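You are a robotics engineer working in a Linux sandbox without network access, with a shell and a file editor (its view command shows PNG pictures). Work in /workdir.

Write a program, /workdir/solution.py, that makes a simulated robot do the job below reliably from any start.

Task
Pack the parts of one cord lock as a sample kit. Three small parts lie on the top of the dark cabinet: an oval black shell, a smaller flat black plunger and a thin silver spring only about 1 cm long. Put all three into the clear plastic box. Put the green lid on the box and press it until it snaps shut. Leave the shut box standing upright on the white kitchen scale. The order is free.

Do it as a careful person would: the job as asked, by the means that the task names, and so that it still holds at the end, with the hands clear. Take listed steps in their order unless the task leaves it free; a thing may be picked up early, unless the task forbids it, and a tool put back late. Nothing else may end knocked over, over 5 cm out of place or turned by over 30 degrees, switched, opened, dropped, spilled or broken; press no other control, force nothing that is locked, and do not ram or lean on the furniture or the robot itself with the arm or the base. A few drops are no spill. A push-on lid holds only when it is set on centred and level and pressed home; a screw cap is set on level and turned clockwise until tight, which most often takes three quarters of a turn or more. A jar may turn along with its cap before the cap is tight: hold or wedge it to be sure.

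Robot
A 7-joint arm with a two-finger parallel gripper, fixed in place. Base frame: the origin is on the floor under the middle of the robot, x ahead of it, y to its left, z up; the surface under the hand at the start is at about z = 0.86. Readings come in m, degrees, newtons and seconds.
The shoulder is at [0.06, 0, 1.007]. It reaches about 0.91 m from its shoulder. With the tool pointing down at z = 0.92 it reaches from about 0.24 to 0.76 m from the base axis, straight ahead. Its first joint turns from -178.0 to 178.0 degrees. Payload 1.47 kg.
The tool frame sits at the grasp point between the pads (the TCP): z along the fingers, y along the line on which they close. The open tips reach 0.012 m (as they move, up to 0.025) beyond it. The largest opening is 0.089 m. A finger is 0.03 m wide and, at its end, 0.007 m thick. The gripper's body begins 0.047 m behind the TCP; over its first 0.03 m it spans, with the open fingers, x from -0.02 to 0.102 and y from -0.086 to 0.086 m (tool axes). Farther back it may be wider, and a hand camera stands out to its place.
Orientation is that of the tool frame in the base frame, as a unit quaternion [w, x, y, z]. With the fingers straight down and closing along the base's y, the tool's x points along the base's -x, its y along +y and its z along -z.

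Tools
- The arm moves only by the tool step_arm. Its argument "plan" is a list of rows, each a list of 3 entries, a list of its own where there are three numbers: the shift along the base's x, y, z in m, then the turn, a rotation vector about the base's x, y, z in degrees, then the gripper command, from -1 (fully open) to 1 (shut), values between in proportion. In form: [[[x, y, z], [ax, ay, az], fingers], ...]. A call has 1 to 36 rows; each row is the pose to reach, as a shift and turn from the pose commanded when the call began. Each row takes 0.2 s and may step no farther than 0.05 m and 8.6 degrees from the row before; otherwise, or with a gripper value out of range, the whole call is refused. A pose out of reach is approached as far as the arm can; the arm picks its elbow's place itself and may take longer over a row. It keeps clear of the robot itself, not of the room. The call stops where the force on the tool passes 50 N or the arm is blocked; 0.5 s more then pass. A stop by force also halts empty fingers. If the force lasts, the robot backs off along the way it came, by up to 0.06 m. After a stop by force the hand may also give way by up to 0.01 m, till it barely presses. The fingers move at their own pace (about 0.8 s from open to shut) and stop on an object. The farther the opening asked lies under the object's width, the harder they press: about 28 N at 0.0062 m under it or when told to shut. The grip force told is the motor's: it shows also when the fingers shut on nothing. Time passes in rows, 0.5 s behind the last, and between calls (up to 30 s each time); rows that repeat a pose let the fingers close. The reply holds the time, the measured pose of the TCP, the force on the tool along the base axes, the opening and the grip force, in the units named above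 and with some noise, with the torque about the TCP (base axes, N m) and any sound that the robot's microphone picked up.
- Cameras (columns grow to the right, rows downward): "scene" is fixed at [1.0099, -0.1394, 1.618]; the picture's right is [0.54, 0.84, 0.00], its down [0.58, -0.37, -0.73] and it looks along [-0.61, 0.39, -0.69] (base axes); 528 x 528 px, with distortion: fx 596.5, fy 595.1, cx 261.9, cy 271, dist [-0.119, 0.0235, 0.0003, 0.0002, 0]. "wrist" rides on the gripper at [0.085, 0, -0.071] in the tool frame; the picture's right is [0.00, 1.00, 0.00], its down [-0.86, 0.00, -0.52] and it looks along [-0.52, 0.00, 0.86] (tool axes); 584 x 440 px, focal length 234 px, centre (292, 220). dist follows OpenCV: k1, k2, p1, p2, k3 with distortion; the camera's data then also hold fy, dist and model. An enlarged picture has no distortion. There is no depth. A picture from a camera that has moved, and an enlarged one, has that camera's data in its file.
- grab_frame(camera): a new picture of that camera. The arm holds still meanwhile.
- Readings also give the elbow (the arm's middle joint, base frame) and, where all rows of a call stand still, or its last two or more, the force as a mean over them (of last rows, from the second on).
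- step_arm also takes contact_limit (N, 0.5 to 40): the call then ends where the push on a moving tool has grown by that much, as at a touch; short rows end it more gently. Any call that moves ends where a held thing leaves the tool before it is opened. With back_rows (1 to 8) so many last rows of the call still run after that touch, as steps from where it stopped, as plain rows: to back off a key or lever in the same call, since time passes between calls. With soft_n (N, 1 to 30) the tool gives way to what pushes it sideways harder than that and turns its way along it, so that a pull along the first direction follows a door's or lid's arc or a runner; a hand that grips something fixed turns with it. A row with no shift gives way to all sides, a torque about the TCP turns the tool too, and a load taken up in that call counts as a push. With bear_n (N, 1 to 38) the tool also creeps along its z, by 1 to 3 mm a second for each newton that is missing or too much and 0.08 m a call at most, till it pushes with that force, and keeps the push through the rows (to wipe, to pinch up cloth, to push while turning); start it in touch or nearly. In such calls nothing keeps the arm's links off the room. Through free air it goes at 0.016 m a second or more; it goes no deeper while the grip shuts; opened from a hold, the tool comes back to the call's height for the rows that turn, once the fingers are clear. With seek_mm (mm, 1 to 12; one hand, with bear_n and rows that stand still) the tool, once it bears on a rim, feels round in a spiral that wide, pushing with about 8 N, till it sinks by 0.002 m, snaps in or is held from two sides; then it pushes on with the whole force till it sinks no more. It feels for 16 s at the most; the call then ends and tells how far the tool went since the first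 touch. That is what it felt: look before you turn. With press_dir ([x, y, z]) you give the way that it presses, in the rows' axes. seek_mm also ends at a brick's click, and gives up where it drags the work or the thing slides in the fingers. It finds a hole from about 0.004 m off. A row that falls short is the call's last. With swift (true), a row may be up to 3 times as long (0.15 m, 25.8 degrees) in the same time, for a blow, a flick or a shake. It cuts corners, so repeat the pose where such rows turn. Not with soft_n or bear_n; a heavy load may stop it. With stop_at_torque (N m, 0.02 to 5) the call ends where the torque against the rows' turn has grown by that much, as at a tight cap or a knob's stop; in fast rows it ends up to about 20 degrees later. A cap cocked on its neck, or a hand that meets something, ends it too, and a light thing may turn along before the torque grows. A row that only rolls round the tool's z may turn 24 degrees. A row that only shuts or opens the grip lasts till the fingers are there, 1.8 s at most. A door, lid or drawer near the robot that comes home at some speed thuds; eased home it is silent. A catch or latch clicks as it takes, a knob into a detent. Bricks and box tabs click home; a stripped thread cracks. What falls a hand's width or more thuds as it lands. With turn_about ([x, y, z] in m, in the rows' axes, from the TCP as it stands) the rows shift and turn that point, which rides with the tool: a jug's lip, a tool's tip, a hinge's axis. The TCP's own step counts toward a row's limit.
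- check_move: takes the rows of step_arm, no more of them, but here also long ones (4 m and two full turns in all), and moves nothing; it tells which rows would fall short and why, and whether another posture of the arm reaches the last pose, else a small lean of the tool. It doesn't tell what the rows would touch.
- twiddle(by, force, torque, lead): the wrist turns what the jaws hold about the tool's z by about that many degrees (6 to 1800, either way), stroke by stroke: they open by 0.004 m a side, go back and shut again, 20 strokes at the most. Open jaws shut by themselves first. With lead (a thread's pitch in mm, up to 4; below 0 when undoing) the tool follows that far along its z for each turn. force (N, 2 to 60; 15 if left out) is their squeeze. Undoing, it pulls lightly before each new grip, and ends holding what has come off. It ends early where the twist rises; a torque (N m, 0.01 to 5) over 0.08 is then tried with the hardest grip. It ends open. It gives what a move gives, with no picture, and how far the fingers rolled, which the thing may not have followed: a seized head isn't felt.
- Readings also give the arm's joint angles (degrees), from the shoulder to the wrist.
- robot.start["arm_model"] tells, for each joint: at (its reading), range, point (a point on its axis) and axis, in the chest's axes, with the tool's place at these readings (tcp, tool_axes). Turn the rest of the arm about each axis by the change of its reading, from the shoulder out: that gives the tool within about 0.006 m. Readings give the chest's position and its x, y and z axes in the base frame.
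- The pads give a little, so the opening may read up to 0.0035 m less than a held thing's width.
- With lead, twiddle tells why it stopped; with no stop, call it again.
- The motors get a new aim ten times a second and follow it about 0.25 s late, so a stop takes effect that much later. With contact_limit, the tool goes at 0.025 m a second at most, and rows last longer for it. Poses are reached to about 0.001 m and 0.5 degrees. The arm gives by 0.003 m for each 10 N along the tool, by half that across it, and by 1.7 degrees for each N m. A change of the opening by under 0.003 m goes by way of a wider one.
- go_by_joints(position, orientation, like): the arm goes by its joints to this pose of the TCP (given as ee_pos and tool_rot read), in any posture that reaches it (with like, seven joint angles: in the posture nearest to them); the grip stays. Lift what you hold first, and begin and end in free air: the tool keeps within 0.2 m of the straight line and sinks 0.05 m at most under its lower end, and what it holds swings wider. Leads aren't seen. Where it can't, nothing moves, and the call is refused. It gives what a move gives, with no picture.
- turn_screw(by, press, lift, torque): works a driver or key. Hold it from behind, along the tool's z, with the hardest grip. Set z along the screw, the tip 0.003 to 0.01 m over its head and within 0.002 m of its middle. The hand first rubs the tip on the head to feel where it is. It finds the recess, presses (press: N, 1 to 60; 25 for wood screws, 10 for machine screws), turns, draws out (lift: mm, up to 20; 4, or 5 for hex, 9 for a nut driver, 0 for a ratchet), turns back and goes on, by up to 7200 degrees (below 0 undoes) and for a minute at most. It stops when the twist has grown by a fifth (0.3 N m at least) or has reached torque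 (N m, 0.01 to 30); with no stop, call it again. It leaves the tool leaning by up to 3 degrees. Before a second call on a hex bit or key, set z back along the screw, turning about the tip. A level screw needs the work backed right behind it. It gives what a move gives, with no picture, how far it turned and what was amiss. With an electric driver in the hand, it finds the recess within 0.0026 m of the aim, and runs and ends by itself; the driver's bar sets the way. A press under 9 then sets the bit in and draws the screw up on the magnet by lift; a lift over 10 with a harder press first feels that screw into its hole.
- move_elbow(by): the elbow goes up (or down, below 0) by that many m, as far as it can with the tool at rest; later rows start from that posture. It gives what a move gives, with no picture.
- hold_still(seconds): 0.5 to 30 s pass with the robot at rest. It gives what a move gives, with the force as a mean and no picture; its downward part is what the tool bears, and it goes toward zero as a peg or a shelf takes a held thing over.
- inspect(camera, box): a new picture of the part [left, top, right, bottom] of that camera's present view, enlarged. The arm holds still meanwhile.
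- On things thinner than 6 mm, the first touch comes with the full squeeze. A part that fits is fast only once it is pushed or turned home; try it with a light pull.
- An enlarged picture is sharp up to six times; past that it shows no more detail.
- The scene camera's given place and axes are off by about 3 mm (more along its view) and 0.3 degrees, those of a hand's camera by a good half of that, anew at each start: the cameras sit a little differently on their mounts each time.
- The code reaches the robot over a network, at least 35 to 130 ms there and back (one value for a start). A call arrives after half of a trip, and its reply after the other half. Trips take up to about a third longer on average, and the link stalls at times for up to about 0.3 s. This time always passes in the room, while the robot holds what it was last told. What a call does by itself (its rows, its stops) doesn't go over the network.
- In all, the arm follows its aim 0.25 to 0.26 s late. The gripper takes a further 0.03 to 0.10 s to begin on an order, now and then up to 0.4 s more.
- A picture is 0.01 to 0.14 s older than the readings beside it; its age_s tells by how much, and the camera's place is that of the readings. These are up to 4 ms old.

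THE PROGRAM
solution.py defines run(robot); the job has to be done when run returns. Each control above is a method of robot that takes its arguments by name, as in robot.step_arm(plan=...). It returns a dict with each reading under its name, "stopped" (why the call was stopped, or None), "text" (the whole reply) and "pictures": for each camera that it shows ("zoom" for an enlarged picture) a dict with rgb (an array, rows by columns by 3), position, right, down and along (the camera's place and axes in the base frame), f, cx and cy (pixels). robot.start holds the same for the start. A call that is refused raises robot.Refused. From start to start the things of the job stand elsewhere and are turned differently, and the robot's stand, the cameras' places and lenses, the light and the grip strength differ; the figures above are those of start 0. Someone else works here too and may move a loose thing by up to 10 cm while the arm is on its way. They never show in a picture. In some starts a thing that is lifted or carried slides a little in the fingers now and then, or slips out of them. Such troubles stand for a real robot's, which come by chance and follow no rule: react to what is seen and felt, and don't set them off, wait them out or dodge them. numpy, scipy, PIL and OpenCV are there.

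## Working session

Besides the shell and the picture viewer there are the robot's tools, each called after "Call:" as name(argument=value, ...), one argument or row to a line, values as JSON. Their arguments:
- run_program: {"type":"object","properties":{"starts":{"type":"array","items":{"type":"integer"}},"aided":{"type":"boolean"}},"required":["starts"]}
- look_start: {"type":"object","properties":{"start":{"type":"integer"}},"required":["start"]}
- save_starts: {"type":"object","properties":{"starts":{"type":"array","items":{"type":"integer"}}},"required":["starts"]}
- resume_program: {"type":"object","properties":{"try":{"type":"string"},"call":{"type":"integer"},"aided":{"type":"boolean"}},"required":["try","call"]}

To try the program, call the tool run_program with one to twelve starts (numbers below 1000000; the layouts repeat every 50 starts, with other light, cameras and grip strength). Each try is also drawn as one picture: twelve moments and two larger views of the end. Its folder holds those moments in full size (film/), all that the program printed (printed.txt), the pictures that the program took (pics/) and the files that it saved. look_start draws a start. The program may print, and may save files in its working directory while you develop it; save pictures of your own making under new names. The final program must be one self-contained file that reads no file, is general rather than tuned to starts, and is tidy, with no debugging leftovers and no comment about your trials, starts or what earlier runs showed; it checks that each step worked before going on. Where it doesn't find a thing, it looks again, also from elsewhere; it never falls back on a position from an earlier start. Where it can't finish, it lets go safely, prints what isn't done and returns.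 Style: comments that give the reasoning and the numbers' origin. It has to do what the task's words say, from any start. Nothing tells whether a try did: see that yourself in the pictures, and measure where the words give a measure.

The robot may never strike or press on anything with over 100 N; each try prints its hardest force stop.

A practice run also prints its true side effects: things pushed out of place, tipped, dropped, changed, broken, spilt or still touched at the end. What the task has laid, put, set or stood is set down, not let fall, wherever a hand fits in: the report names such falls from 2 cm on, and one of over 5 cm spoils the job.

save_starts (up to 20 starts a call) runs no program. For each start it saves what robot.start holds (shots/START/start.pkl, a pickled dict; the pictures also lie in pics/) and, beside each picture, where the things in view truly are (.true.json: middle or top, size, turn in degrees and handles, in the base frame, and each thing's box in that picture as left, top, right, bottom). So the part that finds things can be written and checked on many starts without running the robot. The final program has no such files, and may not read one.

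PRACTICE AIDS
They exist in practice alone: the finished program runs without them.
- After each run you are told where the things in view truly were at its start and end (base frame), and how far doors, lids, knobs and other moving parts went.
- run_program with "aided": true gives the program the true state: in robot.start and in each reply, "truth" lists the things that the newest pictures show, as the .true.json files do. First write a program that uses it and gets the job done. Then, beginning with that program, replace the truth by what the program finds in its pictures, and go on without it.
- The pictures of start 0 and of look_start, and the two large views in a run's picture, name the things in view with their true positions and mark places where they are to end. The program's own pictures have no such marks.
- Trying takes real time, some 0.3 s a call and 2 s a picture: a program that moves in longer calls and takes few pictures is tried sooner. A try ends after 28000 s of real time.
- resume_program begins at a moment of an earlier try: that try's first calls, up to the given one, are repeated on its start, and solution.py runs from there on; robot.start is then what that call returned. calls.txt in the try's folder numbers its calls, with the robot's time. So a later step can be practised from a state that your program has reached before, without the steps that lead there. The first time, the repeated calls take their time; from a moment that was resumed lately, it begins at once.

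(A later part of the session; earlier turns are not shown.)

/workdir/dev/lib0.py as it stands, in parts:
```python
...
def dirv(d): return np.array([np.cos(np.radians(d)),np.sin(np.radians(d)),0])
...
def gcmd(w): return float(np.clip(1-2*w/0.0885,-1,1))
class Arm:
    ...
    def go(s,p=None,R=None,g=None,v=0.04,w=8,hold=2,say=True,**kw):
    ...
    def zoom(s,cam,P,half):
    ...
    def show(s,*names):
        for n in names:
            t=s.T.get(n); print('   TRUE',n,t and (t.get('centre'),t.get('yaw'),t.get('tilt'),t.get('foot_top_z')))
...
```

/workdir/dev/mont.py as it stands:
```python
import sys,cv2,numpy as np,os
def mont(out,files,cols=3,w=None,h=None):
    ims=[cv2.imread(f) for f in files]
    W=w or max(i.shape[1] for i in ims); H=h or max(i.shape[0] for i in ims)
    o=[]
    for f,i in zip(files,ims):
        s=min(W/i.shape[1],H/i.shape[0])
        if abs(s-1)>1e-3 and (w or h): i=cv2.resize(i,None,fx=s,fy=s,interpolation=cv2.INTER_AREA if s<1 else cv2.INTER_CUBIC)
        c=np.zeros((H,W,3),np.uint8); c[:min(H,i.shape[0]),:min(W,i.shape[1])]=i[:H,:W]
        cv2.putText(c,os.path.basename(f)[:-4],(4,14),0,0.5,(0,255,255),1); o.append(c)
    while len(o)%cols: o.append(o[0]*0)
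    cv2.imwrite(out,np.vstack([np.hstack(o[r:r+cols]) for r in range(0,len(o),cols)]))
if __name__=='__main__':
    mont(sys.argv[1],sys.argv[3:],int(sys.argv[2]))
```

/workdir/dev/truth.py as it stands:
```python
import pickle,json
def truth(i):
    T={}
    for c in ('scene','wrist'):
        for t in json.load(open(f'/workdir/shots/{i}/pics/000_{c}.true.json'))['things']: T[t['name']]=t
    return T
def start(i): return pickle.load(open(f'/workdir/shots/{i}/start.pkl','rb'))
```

```bash
cd /workdir; d=$(ls -d runs/* | tail -1); cut -c1-330 $d/printed.txt | head -90; python3 dev/mont.py dev/m.png 4 $d/pics/*zoom.png
```

```text
t=3.8 p=[0.4996 0.114  1.1435] err=[-0.2211  0.6982  0.55  ] aerr=0.12 F=[0.3, 0.0, 0.0] T=[0.01, -0.01, 0.0] w=0.0347 gf=0.0 q=[74.2, -5.2, -56.1, 91.0, -4.2, 91.9, -53.0] stop= {'mean force': [0.06, 0.09, -0.18]}
t=7.5 p=[0.615  0.1934 1.0503] err=[1.8578 0.4965 0.3   ] aerr=0.39 F=[-0.5, -0.2, 0.0] T=[0.02, -0.01, 0.02] w=0.0347 gf=0.1 q=[59.1, 36.4, -63.3, 71.1, 32.1, 90.7, 39.3] stop= {'mean force': [0.0, 0.2, 0.09]}
t=10.1 p=[0.615  0.1933 0.9262] err=[1.8578 0.3965 1.2   ] aerr=0.18 F=[-0.3, -0.2, 0.2] T=[0.0, -0.02, -0.01] w=0.0347 gf=0.0 q=[64.4, 40.0, -61.5, 89.4, 36.1, 72.5, 35.3] stop= {'mean force': [0.16, 0.25, -0.05]}
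t=12.1 p=[0.6153 0.1938 0.9276] err=[2.1578 0.8965 2.6   ] aerr=0.60 F=[-0.1, 0.2, 3.5] T=[0.22, -0.18, 0.0] w=0.008 gf=28.0 q=[64.6, 39.6, -61.5, 89.8, 36.3, 72.1, 35.1] stop= {'mean force': [0.17, 0.68, 1.92]}
   TRUE spare lidded box ([0.64, 0.226, 0.891], 142.0, 1, [0.86, 0.922])
t=14.2 p=[0.6131 0.1935 0.9645] err=[-0.0422  0.5965 -0.5   ] aerr=0.14 F=[0.0, -0.2, -1.2] T=[-0.01, 0.03, 0.01] w=0.0072 gf=28.5 q=[64.9, 38.4, -63.8, 85.6, 34.6, 77.6, 36.4] stop= {'mean force': [0.02, -0.02, -0.77]}
   TRUE spare lidded box ([0.636, 0.224, 0.924], 142.0, 6, [0.889, 0.959])
t=18.0 p=[0.4354 0.4773 0.9659] err=[ 1.2406 -1.8594  0.9   ] aerr=0.21 F=[0.6, 0.3, -0.4] T=[-0.02, 0.02, 0.01] w=0.0072 gf=27.9 q=[92.7, 42.8, -62.7, 78.3, 37.6, 81.1, 76.2] stop= {'mean force': [-0.19, 0.01, -0.52]}
t=21.6 p=[0.4335 0.4796 0.9523] err=[-0.6594  0.4406 22.3   ] aerr=0.21 F=[-0.3, -0.1, 0.8] T=[0.05, -0.02, 0.01] w=0.0072 gf=27.3 q=[93.3, 43.3, -62.1, 79.9, 37.9, 79.0, 76.1] stop=stopped in row 15: TOUCH 
   TRUE spare lidded box ([0.46, 0.507, 0.912], 135.0, 6, [0.877, 0.947])
t=23.4 p=[0.4336 0.4796 0.9523] err=[-0.5594  0.4406  0.    ] aerr=0.29 F=[0.2, -0.5, -0.6] T=[0.0, 0.0, -0.02] w=0.0352 gf=0.1 q=[93.3, 43.3, -62.1, 79.9, 37.9, 79.0, 76.1] stop= {'mean force': [-0.02, 0.01, -0.04]}
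t=24.9 p=[0.4341 0.4801 1.0141] err=[-0.0594  0.9406  1.8   ] aerr=0.21 F=[-0.2, 0.3, 0.0] T=[0.04, -0.02, 0.0] w=0.0352 gf=0.0 q=[89.8, 41.0, -61.9, 70.6, 35.3, 87.5, 78.6] stop= {'mean force': [-0.36, -0.06, 0.15]}
   TRUE spare lidded box ([0.461, 0.507, 0.908], 135.0, 0, [0.878, 0.939])
t=28.4 p=[0.5084 0.0538 0.9981] err=[-0.2985 -2.5015 -1.9   ] aerr=0.26 F=[0.0, -0.8, 0.8] T=[-0.04, 0.05, 0.01] w=0.0298 gf=0.1 q=[93.8, -27.0, -75.2, 115.4, -27.0, 73.8, -16.8] stop= {'mean force': [-0.28, -0.22, 0.05]}
t=30.3 p=[0.5078 0.0582 0.9187] err=[-0.8985  1.8985 -1.3   ] aerr=0.23 F=[0.6, -0.1, -0.5] T=[0.01, 0.0, 0.02] w=0.0298 gf=0.1 q=[100.9, -26.1, -86.7, 124.0, -29.8, 61.2, -15.0] stop= {'mean force': [-0.14, -0.03, -0.27]}
t=33.8 p=[0.5094 0.0569 0.9079] err=[ 0.7015  0.5985 12.9   ] aerr=0.26 F=[0.1, -0.2, 0.0] T=[-0.02, 0.02, 0.02] w=0.0298 gf=0.0 q=[102.8, -26.1, -89.3, 124.6, -30.5, 59.6, -14.9] stop=stopped in row 15: TOUCH 
t=35.0 p=[0.5092 0.0571 0.9087] err=[0.5015 0.7985 0.3   ] aerr=0.26 F=[-0.6, -0.5, 0.1] T=[-0.01, 0.0, 0.03] w=0.0298 gf=0.0 q=[102.6, -26.1, -89.1, 124.6, -30.4, 59.7, -15.0] stop= {'mean force': [0.12, 0.11, 0.1]}
t=36.9 p=[0.5083 0.0572 0.909 ] err=[-0.3985  0.8985  0.6   ] aerr=0.16 F=[0.0, -0.5, -0.1] T=[-0.01, -0.01, 0.01] w=0.0121 gf=27.9 q=[102.3, -26.0, -88.8, 124.7, -30.4, 59.7, -14.9] stop= {'mean force': [-0.04, 0.01, 0.24]}
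t=39.9 p=[0.5089 0.0558 1.    ] err=[ 0.2015 -0.5015  0.    ] aerr=0.16 F=[1.3, 0.2, -0.3] T=[0.01, -0.02, -0.02] w=0.0121 gf=27.7 q=[93.4, -25.6, -75.2, 115.2, -25.7, 73.5, -17.5] stop= {'mean force': [-0.44, 0.08, -0.25]}
   TRUE lid ([0.478, 0.086, 0.97], 45.0, 0, [0.961, 0.978])
off [-0.0006 -0.0432  0.03  ]
t=44.9 p=[0.4319 0.4758 0.9962] err=[ 1.0368 -0.2824  1.2   ] aerr=0.16 F=[-0.4, -0.1, -1.1] T=[-0.02, -0.04, 0.01] w=0.0121 gf=27.7 q=[91.7, 39.9, -61.4, 75.5, 34.4, 83.8, 78.0] stop= {'mean force': [0.1, 0.0, -0.33]}
   TRUE lid ([0.462, 0.506, 0.966], -45.0, 0, [0.957, 0.974])
   TRUE spare lidded box ([0.461, 0.507, 0.908], 135.0, 0, [0.878, 0.939])
t=49.9 p=[0.4308 0.4763 0.9759] err=[-0.0632  0.2176 16.1174] aerr=0.35 F=[-0.5, 0.0, -1.4] T=[0.0, -0.01, 0.01] w=0.0121 gf=27.5 q=[93.4, 40.9, -62.3, 78.9, 36.1, 81.0, 76.7] stop=stopped in row 22: TOUCH 
   TRUE lid ([0.461, 0.507, 0.946], -45.0, 1, [0.936, 0.955])
   TRUE spare lidded box ([0.461, 0.507, 0.908], 135.0, 0, [0.878, 0.939])
t=51.5 p=[0.4309 0.4763 0.976 ] err=[0.0368 0.2176 0.1   ] aerr=0.35 F=[-0.3, -0.2, 0.5] T=[-0.03, -0.02, 0.0] w=0.0297 gf=0.1 q=[93.4, 40.9, -62.3, 78.8, 36.1, 81.0, 76.7] stop= {'mean force': [-0.17, -0.02, -0.05]}
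t=53.0 p=[0.4312 0.477  0.9975] err=[0.3368 0.9176 1.6   ] aerr=0.14 F=[-1.1, 0.5, -0.2] T=[-0.03, 0.01, 0.0] w=0.0297 gf=0.1 q=[91.6, 40.5, -62.0, 74.7, 35.2, 84.7, 77.7] stop= {'mean force': [-0.24, -0.14, 0.06]}
   TRUE lid ([0.461, 0.507, 0.939], -45.0, 0, [0.93, 0.947])
   TRUE spare lidded box ([0.461, 0.507, 0.908], 135.0, 0, [0.878, 0.939])
t=54.8 p=[0.4614 0.5049 0.9969] err=[ 0.4 -2.1  1. ] aerr=0.14 F=[-0.5, 0.6, -0.1] T=[0.02, -0.01, -0.01] w=0.0003 gf=22.0 q=[79.6, 48.4, -56.5, 57.5, 38.6, 90.6, 79.8] stop= {'mean force': [0.1, 0.05, 0.05]}
t=61.5 p=[0.4609 0.5067 0.9678] err=[-0.1 -0.3  6.9] aerr=0.14 F=[0.3, -0.2, 0.1] T=[0.03, 0.0, -0.01] w=0.0003 gf=22.5 q=[81.4, 48.9, -55.9, 62.3, 38.7, 86.2, 78.9] stop=stopped in row 31: TOUCH {'heard': 'snap'}
t=62.9 p=[0.461  0.5068 0.9676] err=[ 0.  -0.2  0.8] aerr=0.08 F=[0.4, -0.2, 2.1] T=[0.03, 0.01, -0.03] w=0.0003 gf=22.2 q=[81.4, 48.9, -55.9, 62.4, 38.7, 86.1, 78.9] stop= {'mean force': [0.39, 0.35, 1.44]}
   TRUE lid ([0.461, 0.507, 0.939], -45.0, 0, [0.93, 0.947])
t=64.2 p=[0.4609 0.5068 0.9675] err=[-0.1 -0.2  1.7] aerr=0.14 F=[0.8, -0.4, 5.3] T=[-0.04, -0.04, 0.0] w=0.0003 gf=22.3 q=[81.6, 48.8, -56.0, 62.6, 38.7, 85.9, 78.9] stop= {'mean force': [0.44, -0.81, 4.95]}
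   TRUE lid ([0.461, 0.507, 0.939], -45.0, 0, [0.93, 0.947])
t=65.6 p=[0.461  0.5069 0.9675] err=[ 0.  -0.1  2.7] aerr=0.08 F=[0.0, 0.1, 4.4] T=[0.01, -0.01, 0.02] w=0.0003 gf=21.9 q=[81.5, 48.8, -55.9, 62.5, 38.7, 85.9, 78.9] stop= {'mean force': [-0.59, -0.64, 4.97]}
   TRUE lid ([0.461, 0.507, 0.939], -45.0, 0, [0.93, 0.947])
t=67.0 p=[0.4609 0.5069 0.9674] err=[-0.1 -0.1  3.6] aerr=0.14 F=[-1.0, -0.1, 5.4] T=[-0.04, -0.02, 0.03] w=0.0003 gf=22.1 q=[81.6, 48.8, -56.0, 62.7, 38.6, 85.8, 78.9] stop= {'mean force': [0.11, -1.09, 6.35]}
   TRUE lid ([0.461, 0.507, 0.939], -45.0, 0, [0.93, 0.947])
t=68.3 p=[0.461  0.507  0.9674] err=[0.  0.  4.6] aerr=0.18 F=[-1.1, -1.1, 8.2] T=[0.0, 0.05, 0.03] w=0.0003 gf=21.6 q=[81.6, 48.7, -55.9, 62.7, 38.7, 85.7, 78.9] stop= {'mean force': [-1.23, -1.15, 8.98]}
   TRUE lid ([0.461, 0.507, 0.939], -45.0, 0, [0.93, 0.947])
t=69.7 p=[0.4611 0.507  0.9674] err=[0.1 0.  5.6] aerr=0.18 F=[-1.4, 0.0, 8.6] T=[-0.01, 0.05, -0.04] w=0.0003 gf=21.6 q=[81.6, 48.7, -55.9, 62.7, 38.7, 85.7, 78.9] stop= {'mean force': [-1.38, -0.62, 8.98]}
   TRUE lid ([0.461, 0.507, 0.939], -45.0, 0, [0.93, 0.947])
t=71.0 p=[0.4612 0.5071 0.9673] err=[0.2 0.1 6.5] aerr=0.28 F=[-1.1, -2.1, 11.5] T=[-0.05, 0.05, -0.05] w=0.0003 gf=22.2 q=[81.6, 48.7, -55.9, 62.8, 38.7, 85.6, 78.8] stop= {'mean force': [-2.02, -2.29, 11.27]}
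   TRUE lid ([0.461, 0.507, 0.939], -45.0, 0, [0.93, 0.947])
t=72.4 p=[0.4613 0.5072 0.9673] err=[0.3 0.2 7.5] aerr=0.43 F=[-1.6, -1.1, 12.1] T=[-0.02, 0.03, 0.0] w=0.0003 gf=21.6 q=[81.6, 48.7, -55.9, 62.8, 38.7, 85.6, 78.8] stop= {'mean force': [-1.59, -1.13, 11.3]}
   TRUE lid ([0.461, 0.507, 0.939], -45.0, 0, [0.93, 0.947])
t=73.8 p=[0.4617 0.5077 0.9672] err=[0.7 0.7 8.4] aerr=0.41 F=[-2.5, -1.9, 14.0] T=[-0.06, 0.08, -0.03] w=0.0003 gf=22.2 q=[81.5, 48.8, -55.8, 62.7, 38.7, 85.6, 78.8] stop= {'mean force': [-2.93, -1.57, 13.04]}
   TRUE lid ([0.461, 0.507, 0.939], -45.0, 0, [0.93, 0.947])
t=75.1 p=[0.4617 0.5077 0.9672] err=[0.7 0.7 9.4] aerr=0.41 F=[-0.6, 0.8, 12.0] T=[0.01, -0.02, 0.02] w=0.0003 gf=21.9 q=[81.7, 48.6, -55.9, 63.1, 38.7, 85.3, 78.7] stop= {'mean force': [-0.61, 0.03, 11.98]}
   TRUE lid ([0.461, 0.507, 0.939], -45.0, 0, [0.93, 0.947])
t=76.5 p=[0.4617 0.5077 0.9671] err=[ 0.7  0.7 10.3] aerr=0.51 F=[-1.2, 0.6, 14.6] T=[-0.03, 0.0, -0.03] w=0.0003 gf=22.1 q=[81.8, 48.6, -55.9, 63.2, 38.7, 85.1, 78.7] stop= {'mean force': [-1.33, -0.49, 15.06]}
   TRUE lid ([0.461, 0.507, 0.938], -45.0, 0, [0.93, 0.947])
t=77.8 p=[0.4617 0.5076 0.9671] err=[ 0.7  0.6 11.3] aerr=0.86 F=[-0.7, 0.9, 16.0] T=[0.03, -0.02, 0.01] w=0.0003 gf=22.0 q=[82.1, 48.3, -56.0, 63.8, 38.6, 84.6, 78.6] stop= {'mean force': [-0.37, 0.98, 16.14]}
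   TRUE lid ([0.461, 0.507, 0.938], -45.0, 0, [0.93, 0.947])
t=79.2 p=[0.4618 0.5077 0.9671] err=[ 0.8  0.7 12.3] aerr=0.64 F=[-0.7, -1.5, 16.8] T=[-0.03, 0.02, 0.02] w=0.0003 gf=22.2 q=[81.9, 48.5, -55.9, 63.4, 38.6, 84.9, 78.7] stop= {'mean force': [-0.64, -1.46, 16.27]}
   TRUE lid ([0.462, 0.507, 0.938], -45.0, 0, [0.93, 0.947])
t=80.6 p=[0.4619 0.5078 0.967 ] err=[ 0.9  0.8 13.2] aerr=0.75 F=[-1.3, -1.4, 18.6] T=[-0.03, 0.03, -0.01] w=0.0003 gf=21.9 q=[81.9, 48.5, -55.9, 63.4, 38.6, 84.8, 78.7] stop= {'mean force': [-0.92, -1.41, 17.39]}
   TRUE lid ([0.462, 0.508, 0.938], -45.0, 0, [0.93, 0.947])
t=81.9 p=[0.4618 0.5078 0.967 ] err=[ 0.8  0.8 14.2] aerr=0.89 F=[0.0, 0.0, 17.2] T=[0.0, 0.01, 0.03] w=0.0003 gf=22.3 q=[82.2, 48.3, -56.0, 63.9, 38.6, 84.4, 78.6] stop= {'mean force': [-0.4, -0.36, 18.15]}
   TRUE lid ([0.462, 0.508, 0.938], -45.0, 0, [0.93, 0.947])
t=83.3 p=[0.462  0.5079 0.967 ] err=[ 1.   0.9 15.2] aerr=0.79 F=[-1.2, -2.2, 19.7] T=[-0.12, 0.04, 0.02] w=0.0003 gf=22.5 q=[82.0, 48.4, -55.9, 63.6, 38.6, 84.7, 78.7] stop= {'mean force': [-1.75, -1.99, 19.81]}
   TRUE lid ([0.462, 0.508, 0.938], -45.0, 0, [0.93, 0.947])
t=85.5 p=[0.4606 0.5061 1.0013] err=[-0.4 -0.9 -0.5] aerr=0.14 F=[0.0, 0.5, 0.5] T=[-0.02, -0.01, -0.02] w=0.0003 gf=22.3 q=[78.5, 47.9, -54.7, 56.3, 37.3, 91.0, 80.6] stop= {'mean force': [0.12, 0.04, 0.16]}
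   TRUE lid ([0.46, 0.507, 0.939], -45.0, 0, [0.93, 0.947])
   TRUE spare lidded box ([0.46, 0.507, 0.908], 135.0, 0, [0.878, 0.939])
```

View /workdir/dev/m.png

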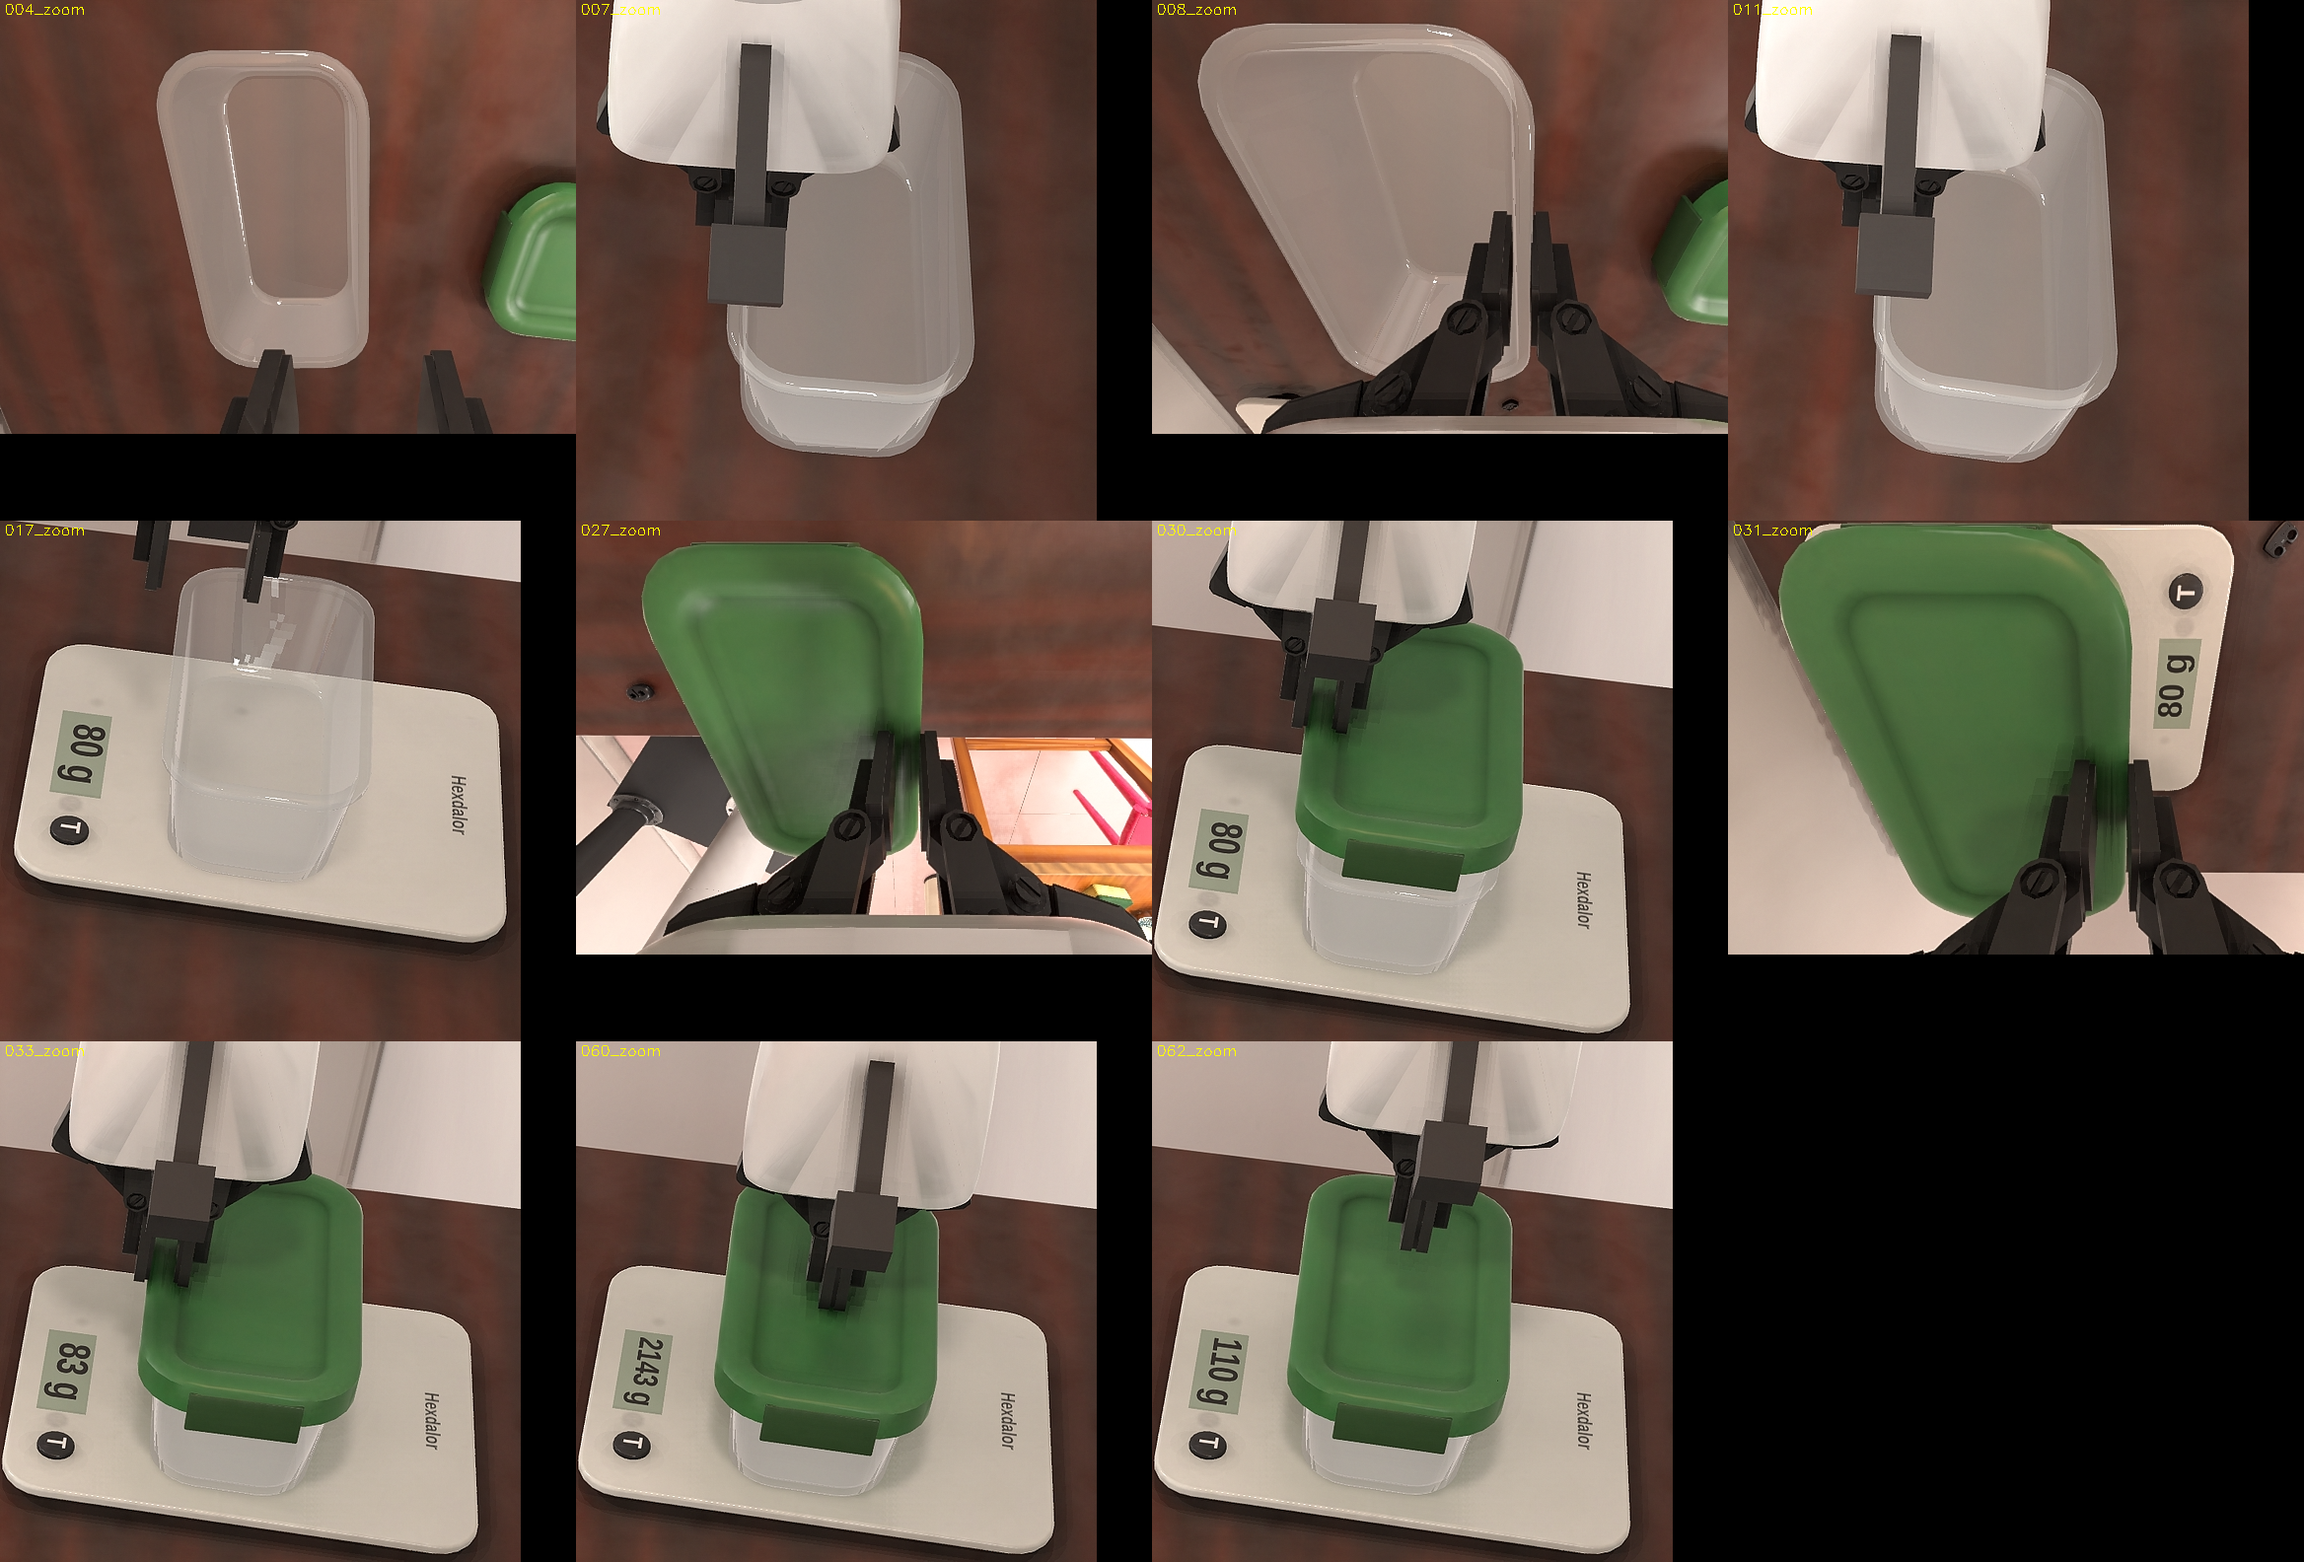

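```bash
cd /workdir; cat runs/007_start0/calls.txt | tr '\n' ';' | cut -c1-1800; cat > dev/e4.py <<'E'
def run(robot):
    a=Arm(robot); a.zoom('scene',[0.46,0.5,0.93],0.12)
    L=a.T['lid']; c=np.array(L['centre']); yaw=L['yaw']; v=dirv(yaw+90)
    P=c-v*0.042
    a.go([P[0],P[1],0.985],g=gcmd(0.03),hold=3)
    a.go([P[0],P[1],0.955],v=0.001,contact_limit=1.5,hold=0)
    a.go(a.p+Z*0.0005); a.go(g=1,hold=4)
    a.go(a.p+Z*0.03,v=0.005); a.zoom('scene',[0.46,0.5,0.93],0.12); a.show('lid','spare lidded box')
E
cat dev/lib0.py dev/e4.py > solution.py
```

```text
1 3.8 s step_arm;2 7.5 s step_arm;3 7.6 s inspect;4 10.1 s step_arm;5 12.1 s step_arm;6 12.1 s inspect;7 12.2 s inspect;8 14.2 s step_arm;9 14.2 s inspect;10 18.0 s step_arm;11 21.6 s step_arm;12 23.4 s step_arm;13 24.9 s step_arm;14 25.0 s inspect;15 28.4 s step_arm;16 30.3 s step_arm;17 33.8 s step_arm;18 35.0 s step_arm;19 36.9 s step_arm;20 39.9 s step_arm;21 39.9 s inspect;22 44.9 s step_arm;23 44.9 s inspect;24 45.0 s inspect;25 49.9 s step_arm;26 49.9 s inspect;27 51.5 s step_arm;28 53.0 s step_arm;29 54.8 s step_arm;30 61.5 s step_arm;31 62.9 s step_arm;32 64.2 s step_arm;33 65.6 s step_arm;34 67.0 s step_arm;35 68.3 s step_arm;36 69.7 s step_arm;37 71.0 s step_arm;38 72.4 s step_arm;39 73.8 s step_arm;40 75.1 s step_arm;41 76.5 s step_arm;42 77.8 s step_arm;43 79.2 s step_arm;44 80.6 s step_arm;45 81.9 s step_arm;46 83.3 s step_arm;47 83.3 s inspect;48 85.5 s step_arm;49 85.5 s inspect;
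```

Call:
resume_program(
  try="runs/007_start0",
  call=49,
  aided=true,
)

```text
start 0: the program ran to its end; ended at 97 s after 9 calls; force stops 0; side effects: box/cap is still touched; picture: runs/008_start0/film.png
truly, at the start (base frame, m): cord lock shell middle [0.32, 0.202, 0.863], turned 152.0 degrees; spare lidded box middle [0.639, 0.226, 0.89], turned 142.0 degrees; cord lock plunger middle [0.424, 0.358, 0.862], turned 102.0 degrees; kitchen scale pan top [0.478, 0.523, 0.878], turned -45.0 degrees; lid middle [0.479, 0.086, 0.878], turned 45.0 degrees
truly, at the end (base frame, m): cord lock shell middle [0.32, 0.202, 0.863], turned 152.0 degrees; spare lidded box middle [0.462, 0.508, 0.938], turned 135.0 degrees; cord lock plunger middle [0.424, 0.358, 0.862], turned 102.0 degrees; lid middle [0.462, 0.508, 0.968], turned -45.0 degrees; kitchen scale middle [0.465, 0.51, 0.869], turned -45.0 degrees; kitchen scale tare button middle [0.443, 0.411, 0.879], slid to -0.0 (shut 0.0, open 0.002)
truly, parts that move: kitchen scale tare button slides from 0 (shut) to 2 (open) mm: -0 at the start, -0 to -0 on the way, -0 at the end; middle cabinet drawer slides from 0 (shut) to 320 (open) mm: 0 at the start, 0 to 0 on the way, 0 at the end; right cabinet drawer slides from 0 (shut) to 320 (open) mm: 0 at the start, 0 to 0 on the way, 0 at the end; left cabinet drawer slides from 0 (shut) to 320 (open) mm: 0 at the start, 0 to 0 on the way, 0 at the end
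t=87.2 p=[0.4313 0.4795 0.9854] err=[0.9985 2.1985 0.4   ] aerr=0.00 F=[0.5, -0.7, -0.7] T=[-0.02, -0.01, 0.0] w=0.0299 gf=0.0 q=[90.7, 39.7, -58.9, 76.1, 33.5, 82.2, 78.6] stop= {'mean force': [0.2, 0.0, -0.13]}
t=91.5 p=[0.4302 0.4792 0.9681] err=[-0.1015  1.8985 13.1   ] aerr=0.00 F=[0.5, 0.6, 0.9] T=[0.01, -0.03, 0.02] w=0.0299 gf=0.1 q=[92.3, 40.9, -60.1, 78.7, 35.2, 80.2, 77.5] stop=stopped in row 18: TOUCH 
t=92.7 p=[0.4297 0.4782 0.9681] err=[-0.6015  0.8985 -0.5   ] aerr=0.00 F=[-0.6, -0.4, -0.1] T=[0.01, 0.0, -0.02] w=0.0299 gf=0.0 q=[92.5, 40.7, -60.2, 79.1, 35.1, 80.1, 77.5] stop= {'mean force': [0.05, 0.02, 0.29]}
t=94.6 p=[0.4296 0.4783 0.9691] err=[-0.7015  0.9985  0.5   ] aerr=0.00 F=[0.4, -0.4, 0.0] T=[0.04, -0.01, 0.01] w=0.0121 gf=27.9 q=[92.5, 40.6, -60.2, 79.0, 35.0, 80.2, 77.5] stop= {'mean force': [0.04, -0.24, -0.1]}
t=97.0 p=[0.4312 0.4789 0.9989] err=[0.8985 1.5985 0.3   ] aerr=0.16 F=[-0.1, -1.2, -0.4] T=[-0.04, 0.01, 0.0] w=0.0121 gf=27.7 q=[90.5, 39.9, -60.0, 74.0, 33.9, 84.6, 78.6] stop= {'mean force': [-0.17, -0.06, -1.05]}
   TRUE lid ([0.462, 0.508, 0.968], -45.0, 0, [0.96, 0.977])
   TRUE spare lidded box ([0.462, 0.508, 0.938], 135.0, 0, [0.908, 0.968])
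```

Call:
resume_program(
  try="runs/007_start0",
  call=28,
  aided=true,
)

```text
start 0: the program ran to its end; ended at 65 s after 9 calls; force stops 0; side effects: box/cap is still touched; picture: runs/009_start0/film.png
truly, at the start (base frame, m): cord lock shell middle [0.32, 0.202, 0.863], turned 152.0 degrees; spare lidded box middle [0.639, 0.226, 0.89], turned 142.0 degrees; cord lock plunger middle [0.424, 0.358, 0.862], turned 102.0 degrees; kitchen scale pan top [0.478, 0.523, 0.878], turned -45.0 degrees; lid middle [0.479, 0.086, 0.878], turned 45.0 degrees
truly, at the end (base frame, m): cord lock shell middle [0.32, 0.202, 0.863], turned 152.0 degrees; spare lidded box middle [0.462, 0.508, 0.938], turned 135.0 degrees; cord lock plunger middle [0.424, 0.358, 0.862], turned 102.0 degrees; lid middle [0.462, 0.508, 0.968], turned -45.0 degrees; kitchen scale middle [0.465, 0.51, 0.869], turned -45.0 degrees; kitchen scale tare button middle [0.443, 0.411, 0.879], slid to -0.0 (shut 0.0, open 0.002)
truly, parts that move: kitchen scale tare button slides from 0 (shut) to 2 (open) mm: -0 at the start, -0 to -0 on the way, -0 at the end; middle cabinet drawer slides from 0 (shut) to 320 (open) mm: 0 at the start, 0 to 0 on the way, 0 at the end; right cabinet drawer slides from 0 (shut) to 320 (open) mm: 0 at the start, 0 to 0 on the way, 0 at the end; left cabinet drawer slides from 0 (shut) to 320 (open) mm: 0 at the start, 0 to 0 on the way, 0 at the end
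t=54.5 p=[0.4314 0.476  0.9843] err=[ 0.0985 -1.3015 -0.7   ] aerr=0.00 F=[0.7, 0.5, 0.0] T=[-0.01, 0.01, 0.01] w=0.0299 gf=0.1 q=[92.3, 40.7, -61.7, 77.0, 35.3, 82.6, 77.3] stop= {'mean force': [-0.09, -0.02, -0.12]}
t=58.8 p=[0.431  0.4769 0.9682] err=[-0.3015 -0.4015 13.2   ] aerr=0.00 F=[0.5, 0.1, 0.0] T=[0.02, -0.03, 0.0] w=0.0299 gf=0.2 q=[92.8, 41.1, -61.1, 79.1, 35.7, 80.3, 77.0] stop=stopped in row 19: TOUCH {'heard': 'snap'}
t=60.0 p=[0.431  0.4769 0.9682] err=[-0.3015 -0.4015 -0.5   ] aerr=0.00 F=[0.0, -0.8, 0.1] T=[0.03, 0.0, 0.0] w=0.0299 gf=0.1 q=[92.8, 41.1, -61.1, 79.1, 35.7, 80.3, 77.0] stop= {'mean force': [-0.01, -0.19, 0.45]}
t=62.1 p=[0.431  0.477  0.9684] err=[-0.3015 -0.3015 -0.3   ] aerr=0.11 F=[-0.1, 0.0, 1.7] T=[0.02, 0.0, 0.0] w=0.012 gf=28.2 q=[92.8, 41.1, -61.1, 79.1, 35.7, 80.3, 76.9] stop= {'mean force': [0.11, 0.14, 0.74]}
t=64.5 p=[0.4315 0.4774 0.9984] err=[ 0.1985  0.0985 -0.3   ] aerr=0.16 F=[0.1, 0.4, -0.9] T=[-0.03, 0.04, 0.04] w=0.012 gf=27.8 q=[91.0, 40.2, -60.9, 74.3, 34.4, 84.6, 78.2] stop= {'mean force': [-0.08, -0.07, -1.24]}
   TRUE lid ([0.462, 0.508, 0.968], -45.0, 0, [0.96, 0.977])
   TRUE spare lidded box ([0.462, 0.508, 0.938], 135.0, 0, [0.908, 0.968])
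```

```bash
cd /workdir/dev; cat > rough.py <<'E'
from truth import *
import numpy as np, cv2
def proj(c,P):
    q=P-c['position']; z=q@c['along']; z=np.where(z>0.02,z,np.nan); x=q@c['right']/z; y=q@c['down']/z
    if 'dist' in c:
        k1,k2,p1,p2,k3=c['dist']; r2=x*x+y*y; r2=np.where(r2<1,r2,np.nan); k=1+k1*r2+k2*r2*r2+k3*r2**3
        x,y=x*k+2*p1*x*y+p2*(r2+2*x*x),y*k+p1*(r2+2*y*y)+2*p2*x*y
    return np.nan_to_num(c['f']*x+c['cx'],nan=-9),np.nan_to_num(c.get('fy',c['f'])*y+c['cy'],nan=-9)
ims=[]
for i in range(40):
    d=start(i);T=truth(i); s=T['kitchen scale pan']; a=np.radians(s['yaw'])
    X,Y=np.meshgrid(np.arange(-0.4,1.0,0.005),np.arange(1,-1,-0.005))
    P=np.stack([X,Y,X*0+0.86],-1)
    xs=(X-s['top'][0])*np.cos(a)+(Y-s['top'][1])*np.sin(a); ys=-(X-s['top'][0])*np.sin(a)+(Y-s['top'][1])*np.cos(a)
    out=[]
    for cam in ('scene','wrist'):
        c=d['pictures'][cam]; u,v=proj(c,P)
        im=cv2.remap(c['rgb'],u.astype('f4'),v.astype('f4'),1).astype(float)
        m=(xs>0)&(xs<0.22)&(ys>-0.36)&(ys<-0.17)&(im.sum(-1)>0)
        w=im[m]
        if len(w)<10: out.append('-'); continue
        m2=(abs(xs)<0.05)&(abs(ys)<0.05)&(im.sum(-1)>0)
        rg=w[:,0]/(w[:,1]+1)
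        out.append(f"{np.median(w,0)} rg {np.round(np.percentile(rg,[10,50,90]),2)} R {np.percentile(w[:,0],[5,95]).round()} sc {np.median(im[m2],0) if m2.any() else ''}")
    print(i,*out,sep=' | ')
E
python3 rough.py
```

```text
0 | [65. 41. 33.] rg [1.45 1.57 1.69] R [58. 73.] sc [160. 148. 133.] | [63. 37. 28.] rg [1.55 1.68 1.81] R [56. 70.] sc [156. 138. 122.]
1 | [72. 47. 38.] rg [1.41 1.51 1.62] R [64. 81.] sc [160. 141. 121.] | [77. 52. 42.] rg [1.31 1.44 1.56] R [69. 88.] sc [159. 143. 127.]
2 | [67. 44. 36.] rg [1.4  1.49 1.58] R [60. 74.] sc [147. 134. 121.] | [74. 53. 45.] rg [1.2  1.34 1.48] R [66. 92.] sc [144. 135. 123.]
3 | [86. 56. 43.] rg [1.44 1.51 1.6 ] R [78. 94.] sc [170. 151. 131.] | [68. 42. 33.] rg [1.48 1.58 1.7 ] R [60. 76.] sc 
4 | [77.5 49.  42. ] rg [1.44 1.53 1.64] R [69. 87.] sc [177. 163. 151.] | [68. 45. 38.] rg [1.34 1.46 1.56] R [35. 75.] sc [152. 141. 129.]
5 | [70. 47. 40.] rg [1.29 1.43 1.57] R [62. 87.] sc [156. 142. 126.] | [63. 35. 26.] rg [1.62 1.74 1.88] R [56. 70.] sc [152. 126. 108.]
6 | [66. 41. 31.] rg [1.48 1.59 1.7 ] R [59. 73.] sc [155.5 139.  117. ] | [81. 52. 41.] rg [1.43 1.53 1.62] R [73. 88.] sc [176. 159. 143.]
7 | [57. 38. 32.] rg [1.26 1.44 1.6 ] R [49. 68.] sc [150. 134. 119.] | [55. 34. 27.] rg [1.47 1.58 1.7 ] R [47. 62.] sc [155. 139. 122.]
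8 | [61. 38. 32.] rg [1.45 1.56 1.68] R [54. 69.] sc [146. 137. 127.] | [62. 37. 29.] rg [1.47 1.58 1.71] R [53. 70.] sc 
9 | [68. 40. 32.] rg [1.52 1.64 1.77] R [58. 76.] sc [165. 150. 136.] | [70. 44. 35.] rg [1.44 1.54 1.64] R [61. 78.] sc [147. 130. 113.]
10 | [57. 33. 26.] rg [1.53 1.66 1.78] R [49. 63.] sc [137. 123. 111.] | [64. 40. 32.] rg [1.42 1.53 1.65] R [54. 76.] sc [140. 127. 112.]
11 | [65. 39. 30.] rg [1.51 1.63 1.76] R [56. 72.] sc [158. 145. 129.] | [58. 39. 32.] rg [1.35 1.46 1.56] R [48. 68.] sc [124. 117. 105.]
12 | [85. 63. 58.] rg [1.18 1.31 1.47] R [ 70. 110.] sc [178. 165. 148.] | [63. 40. 33.] rg [1.41 1.51 1.62] R [55. 69.] sc [159. 152. 139.]
13 | [61. 35. 25.] rg [1.58 1.71 1.84] R [54. 68.] sc [148. 129. 108.] | [66. 42. 33.] rg [1.34 1.48 1.63] R [56. 78.] sc [45. 39. 35.]
14 | [58. 38. 30.] rg [1.36 1.5  1.62] R [50. 64.] sc [143. 130. 115.] | [80. 53. 41.] rg [1.41 1.5  1.61] R [68. 90.] sc [166. 149. 131.]
15 | [63. 38. 29.] rg [1.51 1.63 1.76] R [55. 71.] sc [151. 136. 120.] | [80. 54. 43.] rg [1.32 1.44 1.57] R [72. 93.] sc [164. 150. 132.]
16 | [63. 37. 29.] rg [1.54 1.66 1.78] R [55. 73.] sc [157. 135. 116.] | [51. 29. 23.] rg [1.55 1.67 1.8 ] R [45. 58.] sc 
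17 | [61. 37. 30.] rg [1.48 1.59 1.69] R [53. 68.] sc [146. 127. 112.] | [73. 47. 37.] rg [1.4  1.5  1.63] R [63. 80.] sc [154.  138.  121.5]
18 | [61. 36. 28.] rg [1.51 1.63 1.76] R [53. 69.] sc [152. 135. 117.] | [72. 46. 38.] rg [1.43 1.52 1.64] R [64. 80.] sc 
19 | [77. 64. 61.] rg [1.09 1.18 1.26] R [67. 88.] sc [145. 145. 136.] | [71. 44. 35.] rg [1.46 1.57 1.69] R [62. 80.] sc [174. 161. 144.]
20 | [62. 38. 30.] rg [1.47 1.59 1.74] R [55. 72.] sc [152. 134. 117.] | [67. 43. 33.] rg [1.43 1.53 1.64] R [59. 74.] sc [153. 137. 121.]
21 | [60. 38. 30.] rg [1.45 1.56 1.67] R [54. 67.] sc [150. 138. 121.] | [63. 41. 32.] rg [1.4  1.49 1.6 ] R [56. 69.] sc [139. 129. 114.]
22 | [65. 39. 31.] rg [1.49 1.6  1.73] R [57. 73.] sc [153. 140. 123.] | [76. 54. 49.] rg [1.23 1.37 1.53] R [60. 88.] sc [155. 142. 131.]
23 | [61. 39. 33.] rg [1.41 1.52 1.64] R [54. 68.] sc [145. 136. 124.] | [65. 42. 35.] rg [1.37 1.48 1.6 ] R [57. 72.] sc [157. 150. 137.]
24 | [64. 43. 36.] rg [1.36 1.46 1.57] R [55. 72.] sc [146. 134. 121.] | [62. 41. 33.] rg [1.38 1.47 1.58] R [52. 71.] sc [132. 121. 107.]
25 | [68. 41. 31.] rg [1.52 1.63 1.76] R [61. 77.] sc [170. 152. 133.] | [67. 46. 39.] rg [1.27 1.42 1.55] R [59. 78.] sc [144. 134. 121.]
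26 | [63. 40. 32.] rg [1.42 1.53 1.66] R [53. 72.] sc [139. 127. 114.] | [59. 35. 27.] rg [1.5  1.61 1.74] R [49. 69.] sc 
27 | [44. 25. 19.] rg [1.07 1.56 1.77] R [34. 79.] sc [102.  95.  85.] | [73. 48. 40.] rg [1.16 1.42 1.6 ] R [ 59. 100.] sc [146. 128. 114.]
28 | [61. 41. 35.] rg [1.06 1.31 1.52] R [ 34. 134.] sc [131. 121. 111.] | [68. 44. 35.] rg [1.43 1.51 1.61] R [58. 76.] sc [143. 129. 113.]
29 | [65. 37. 28.] rg [1.58 1.71 1.84] R [56. 72.] sc [157. 135. 116.] | [62. 37. 29.] rg [1.5  1.62 1.76] R [54. 69.] sc [159. 143. 129.]
30 | [63. 38. 29.] rg [1.53 1.64 1.77] R [57. 70.] sc [157. 140. 124.] | [67. 43. 34.] rg [1.37 1.47 1.6 ] R [59. 73.] sc [141. 130. 117.]
31 | [67. 44. 37.] rg [1.39 1.47 1.56] R [59. 76.] sc [137. 120. 109.] | [52. 32. 25.] rg [1.45 1.57 1.69] R [44. 60.] sc [129. 119. 108.]
32 | [67. 42. 34.] rg [1.42 1.53 1.68] R [58. 75.] sc [149.5 136.  119. ] | [101.   68.5  55. ] rg [1.32 1.44 1.59] R [ 86. 116.] sc [202. 179. 154.]
33 | [61. 39. 31.] rg [1.42 1.54 1.67] R [53. 69.] sc [143. 130. 115.] | [62. 41. 32.] rg [1.06 1.44 1.57] R [26. 70.] sc [148. 137. 120.]
34 | [65. 38. 29.] rg [1.56 1.68 1.81] R [57. 73.] sc [150. 132. 117.] | [65. 43. 36.] rg [1.33 1.46 1.61] R [54. 76.] sc [130. 118. 104.]
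35 | [72. 44. 36.] rg [1.09 1.48 1.64] R [ 58. 113.] sc [162. 151. 135.] | [67. 45. 37.] rg [1.06 1.34 1.51] R [ 27. 105.] sc [161. 148. 133.]
36 | [65.5 40.  33. ] rg [1.1  1.51 1.66] R [ 56. 106.] sc [153. 140. 126.] | [67. 43. 34.] rg [1.09 1.46 1.58] R [ 58. 100.] sc [147. 135. 119.]
37 | [51. 31. 25.] rg [1.5  1.61 1.74] R [45. 59.] sc [122. 112. 101.] | [62. 39. 31.] rg [1.17 1.55 1.68] R [40. 70.] sc [142. 127. 111.]
38 | [52. 33. 26.] rg [1.44 1.55 1.68] R [46. 59.] sc [128. 120. 108.] | [76. 50. 41.] rg [1.4  1.5  1.58] R [67. 83.] sc [161.  146.  131.5]
39 | [58. 37. 29.] rg [1.4  1.52 1.66] R [51. 65.] sc [140. 125. 109.] | [69. 43. 33.] rg [1.43 1.54 1.67] R [59. 78.] sc [153. 135. 118.]
```

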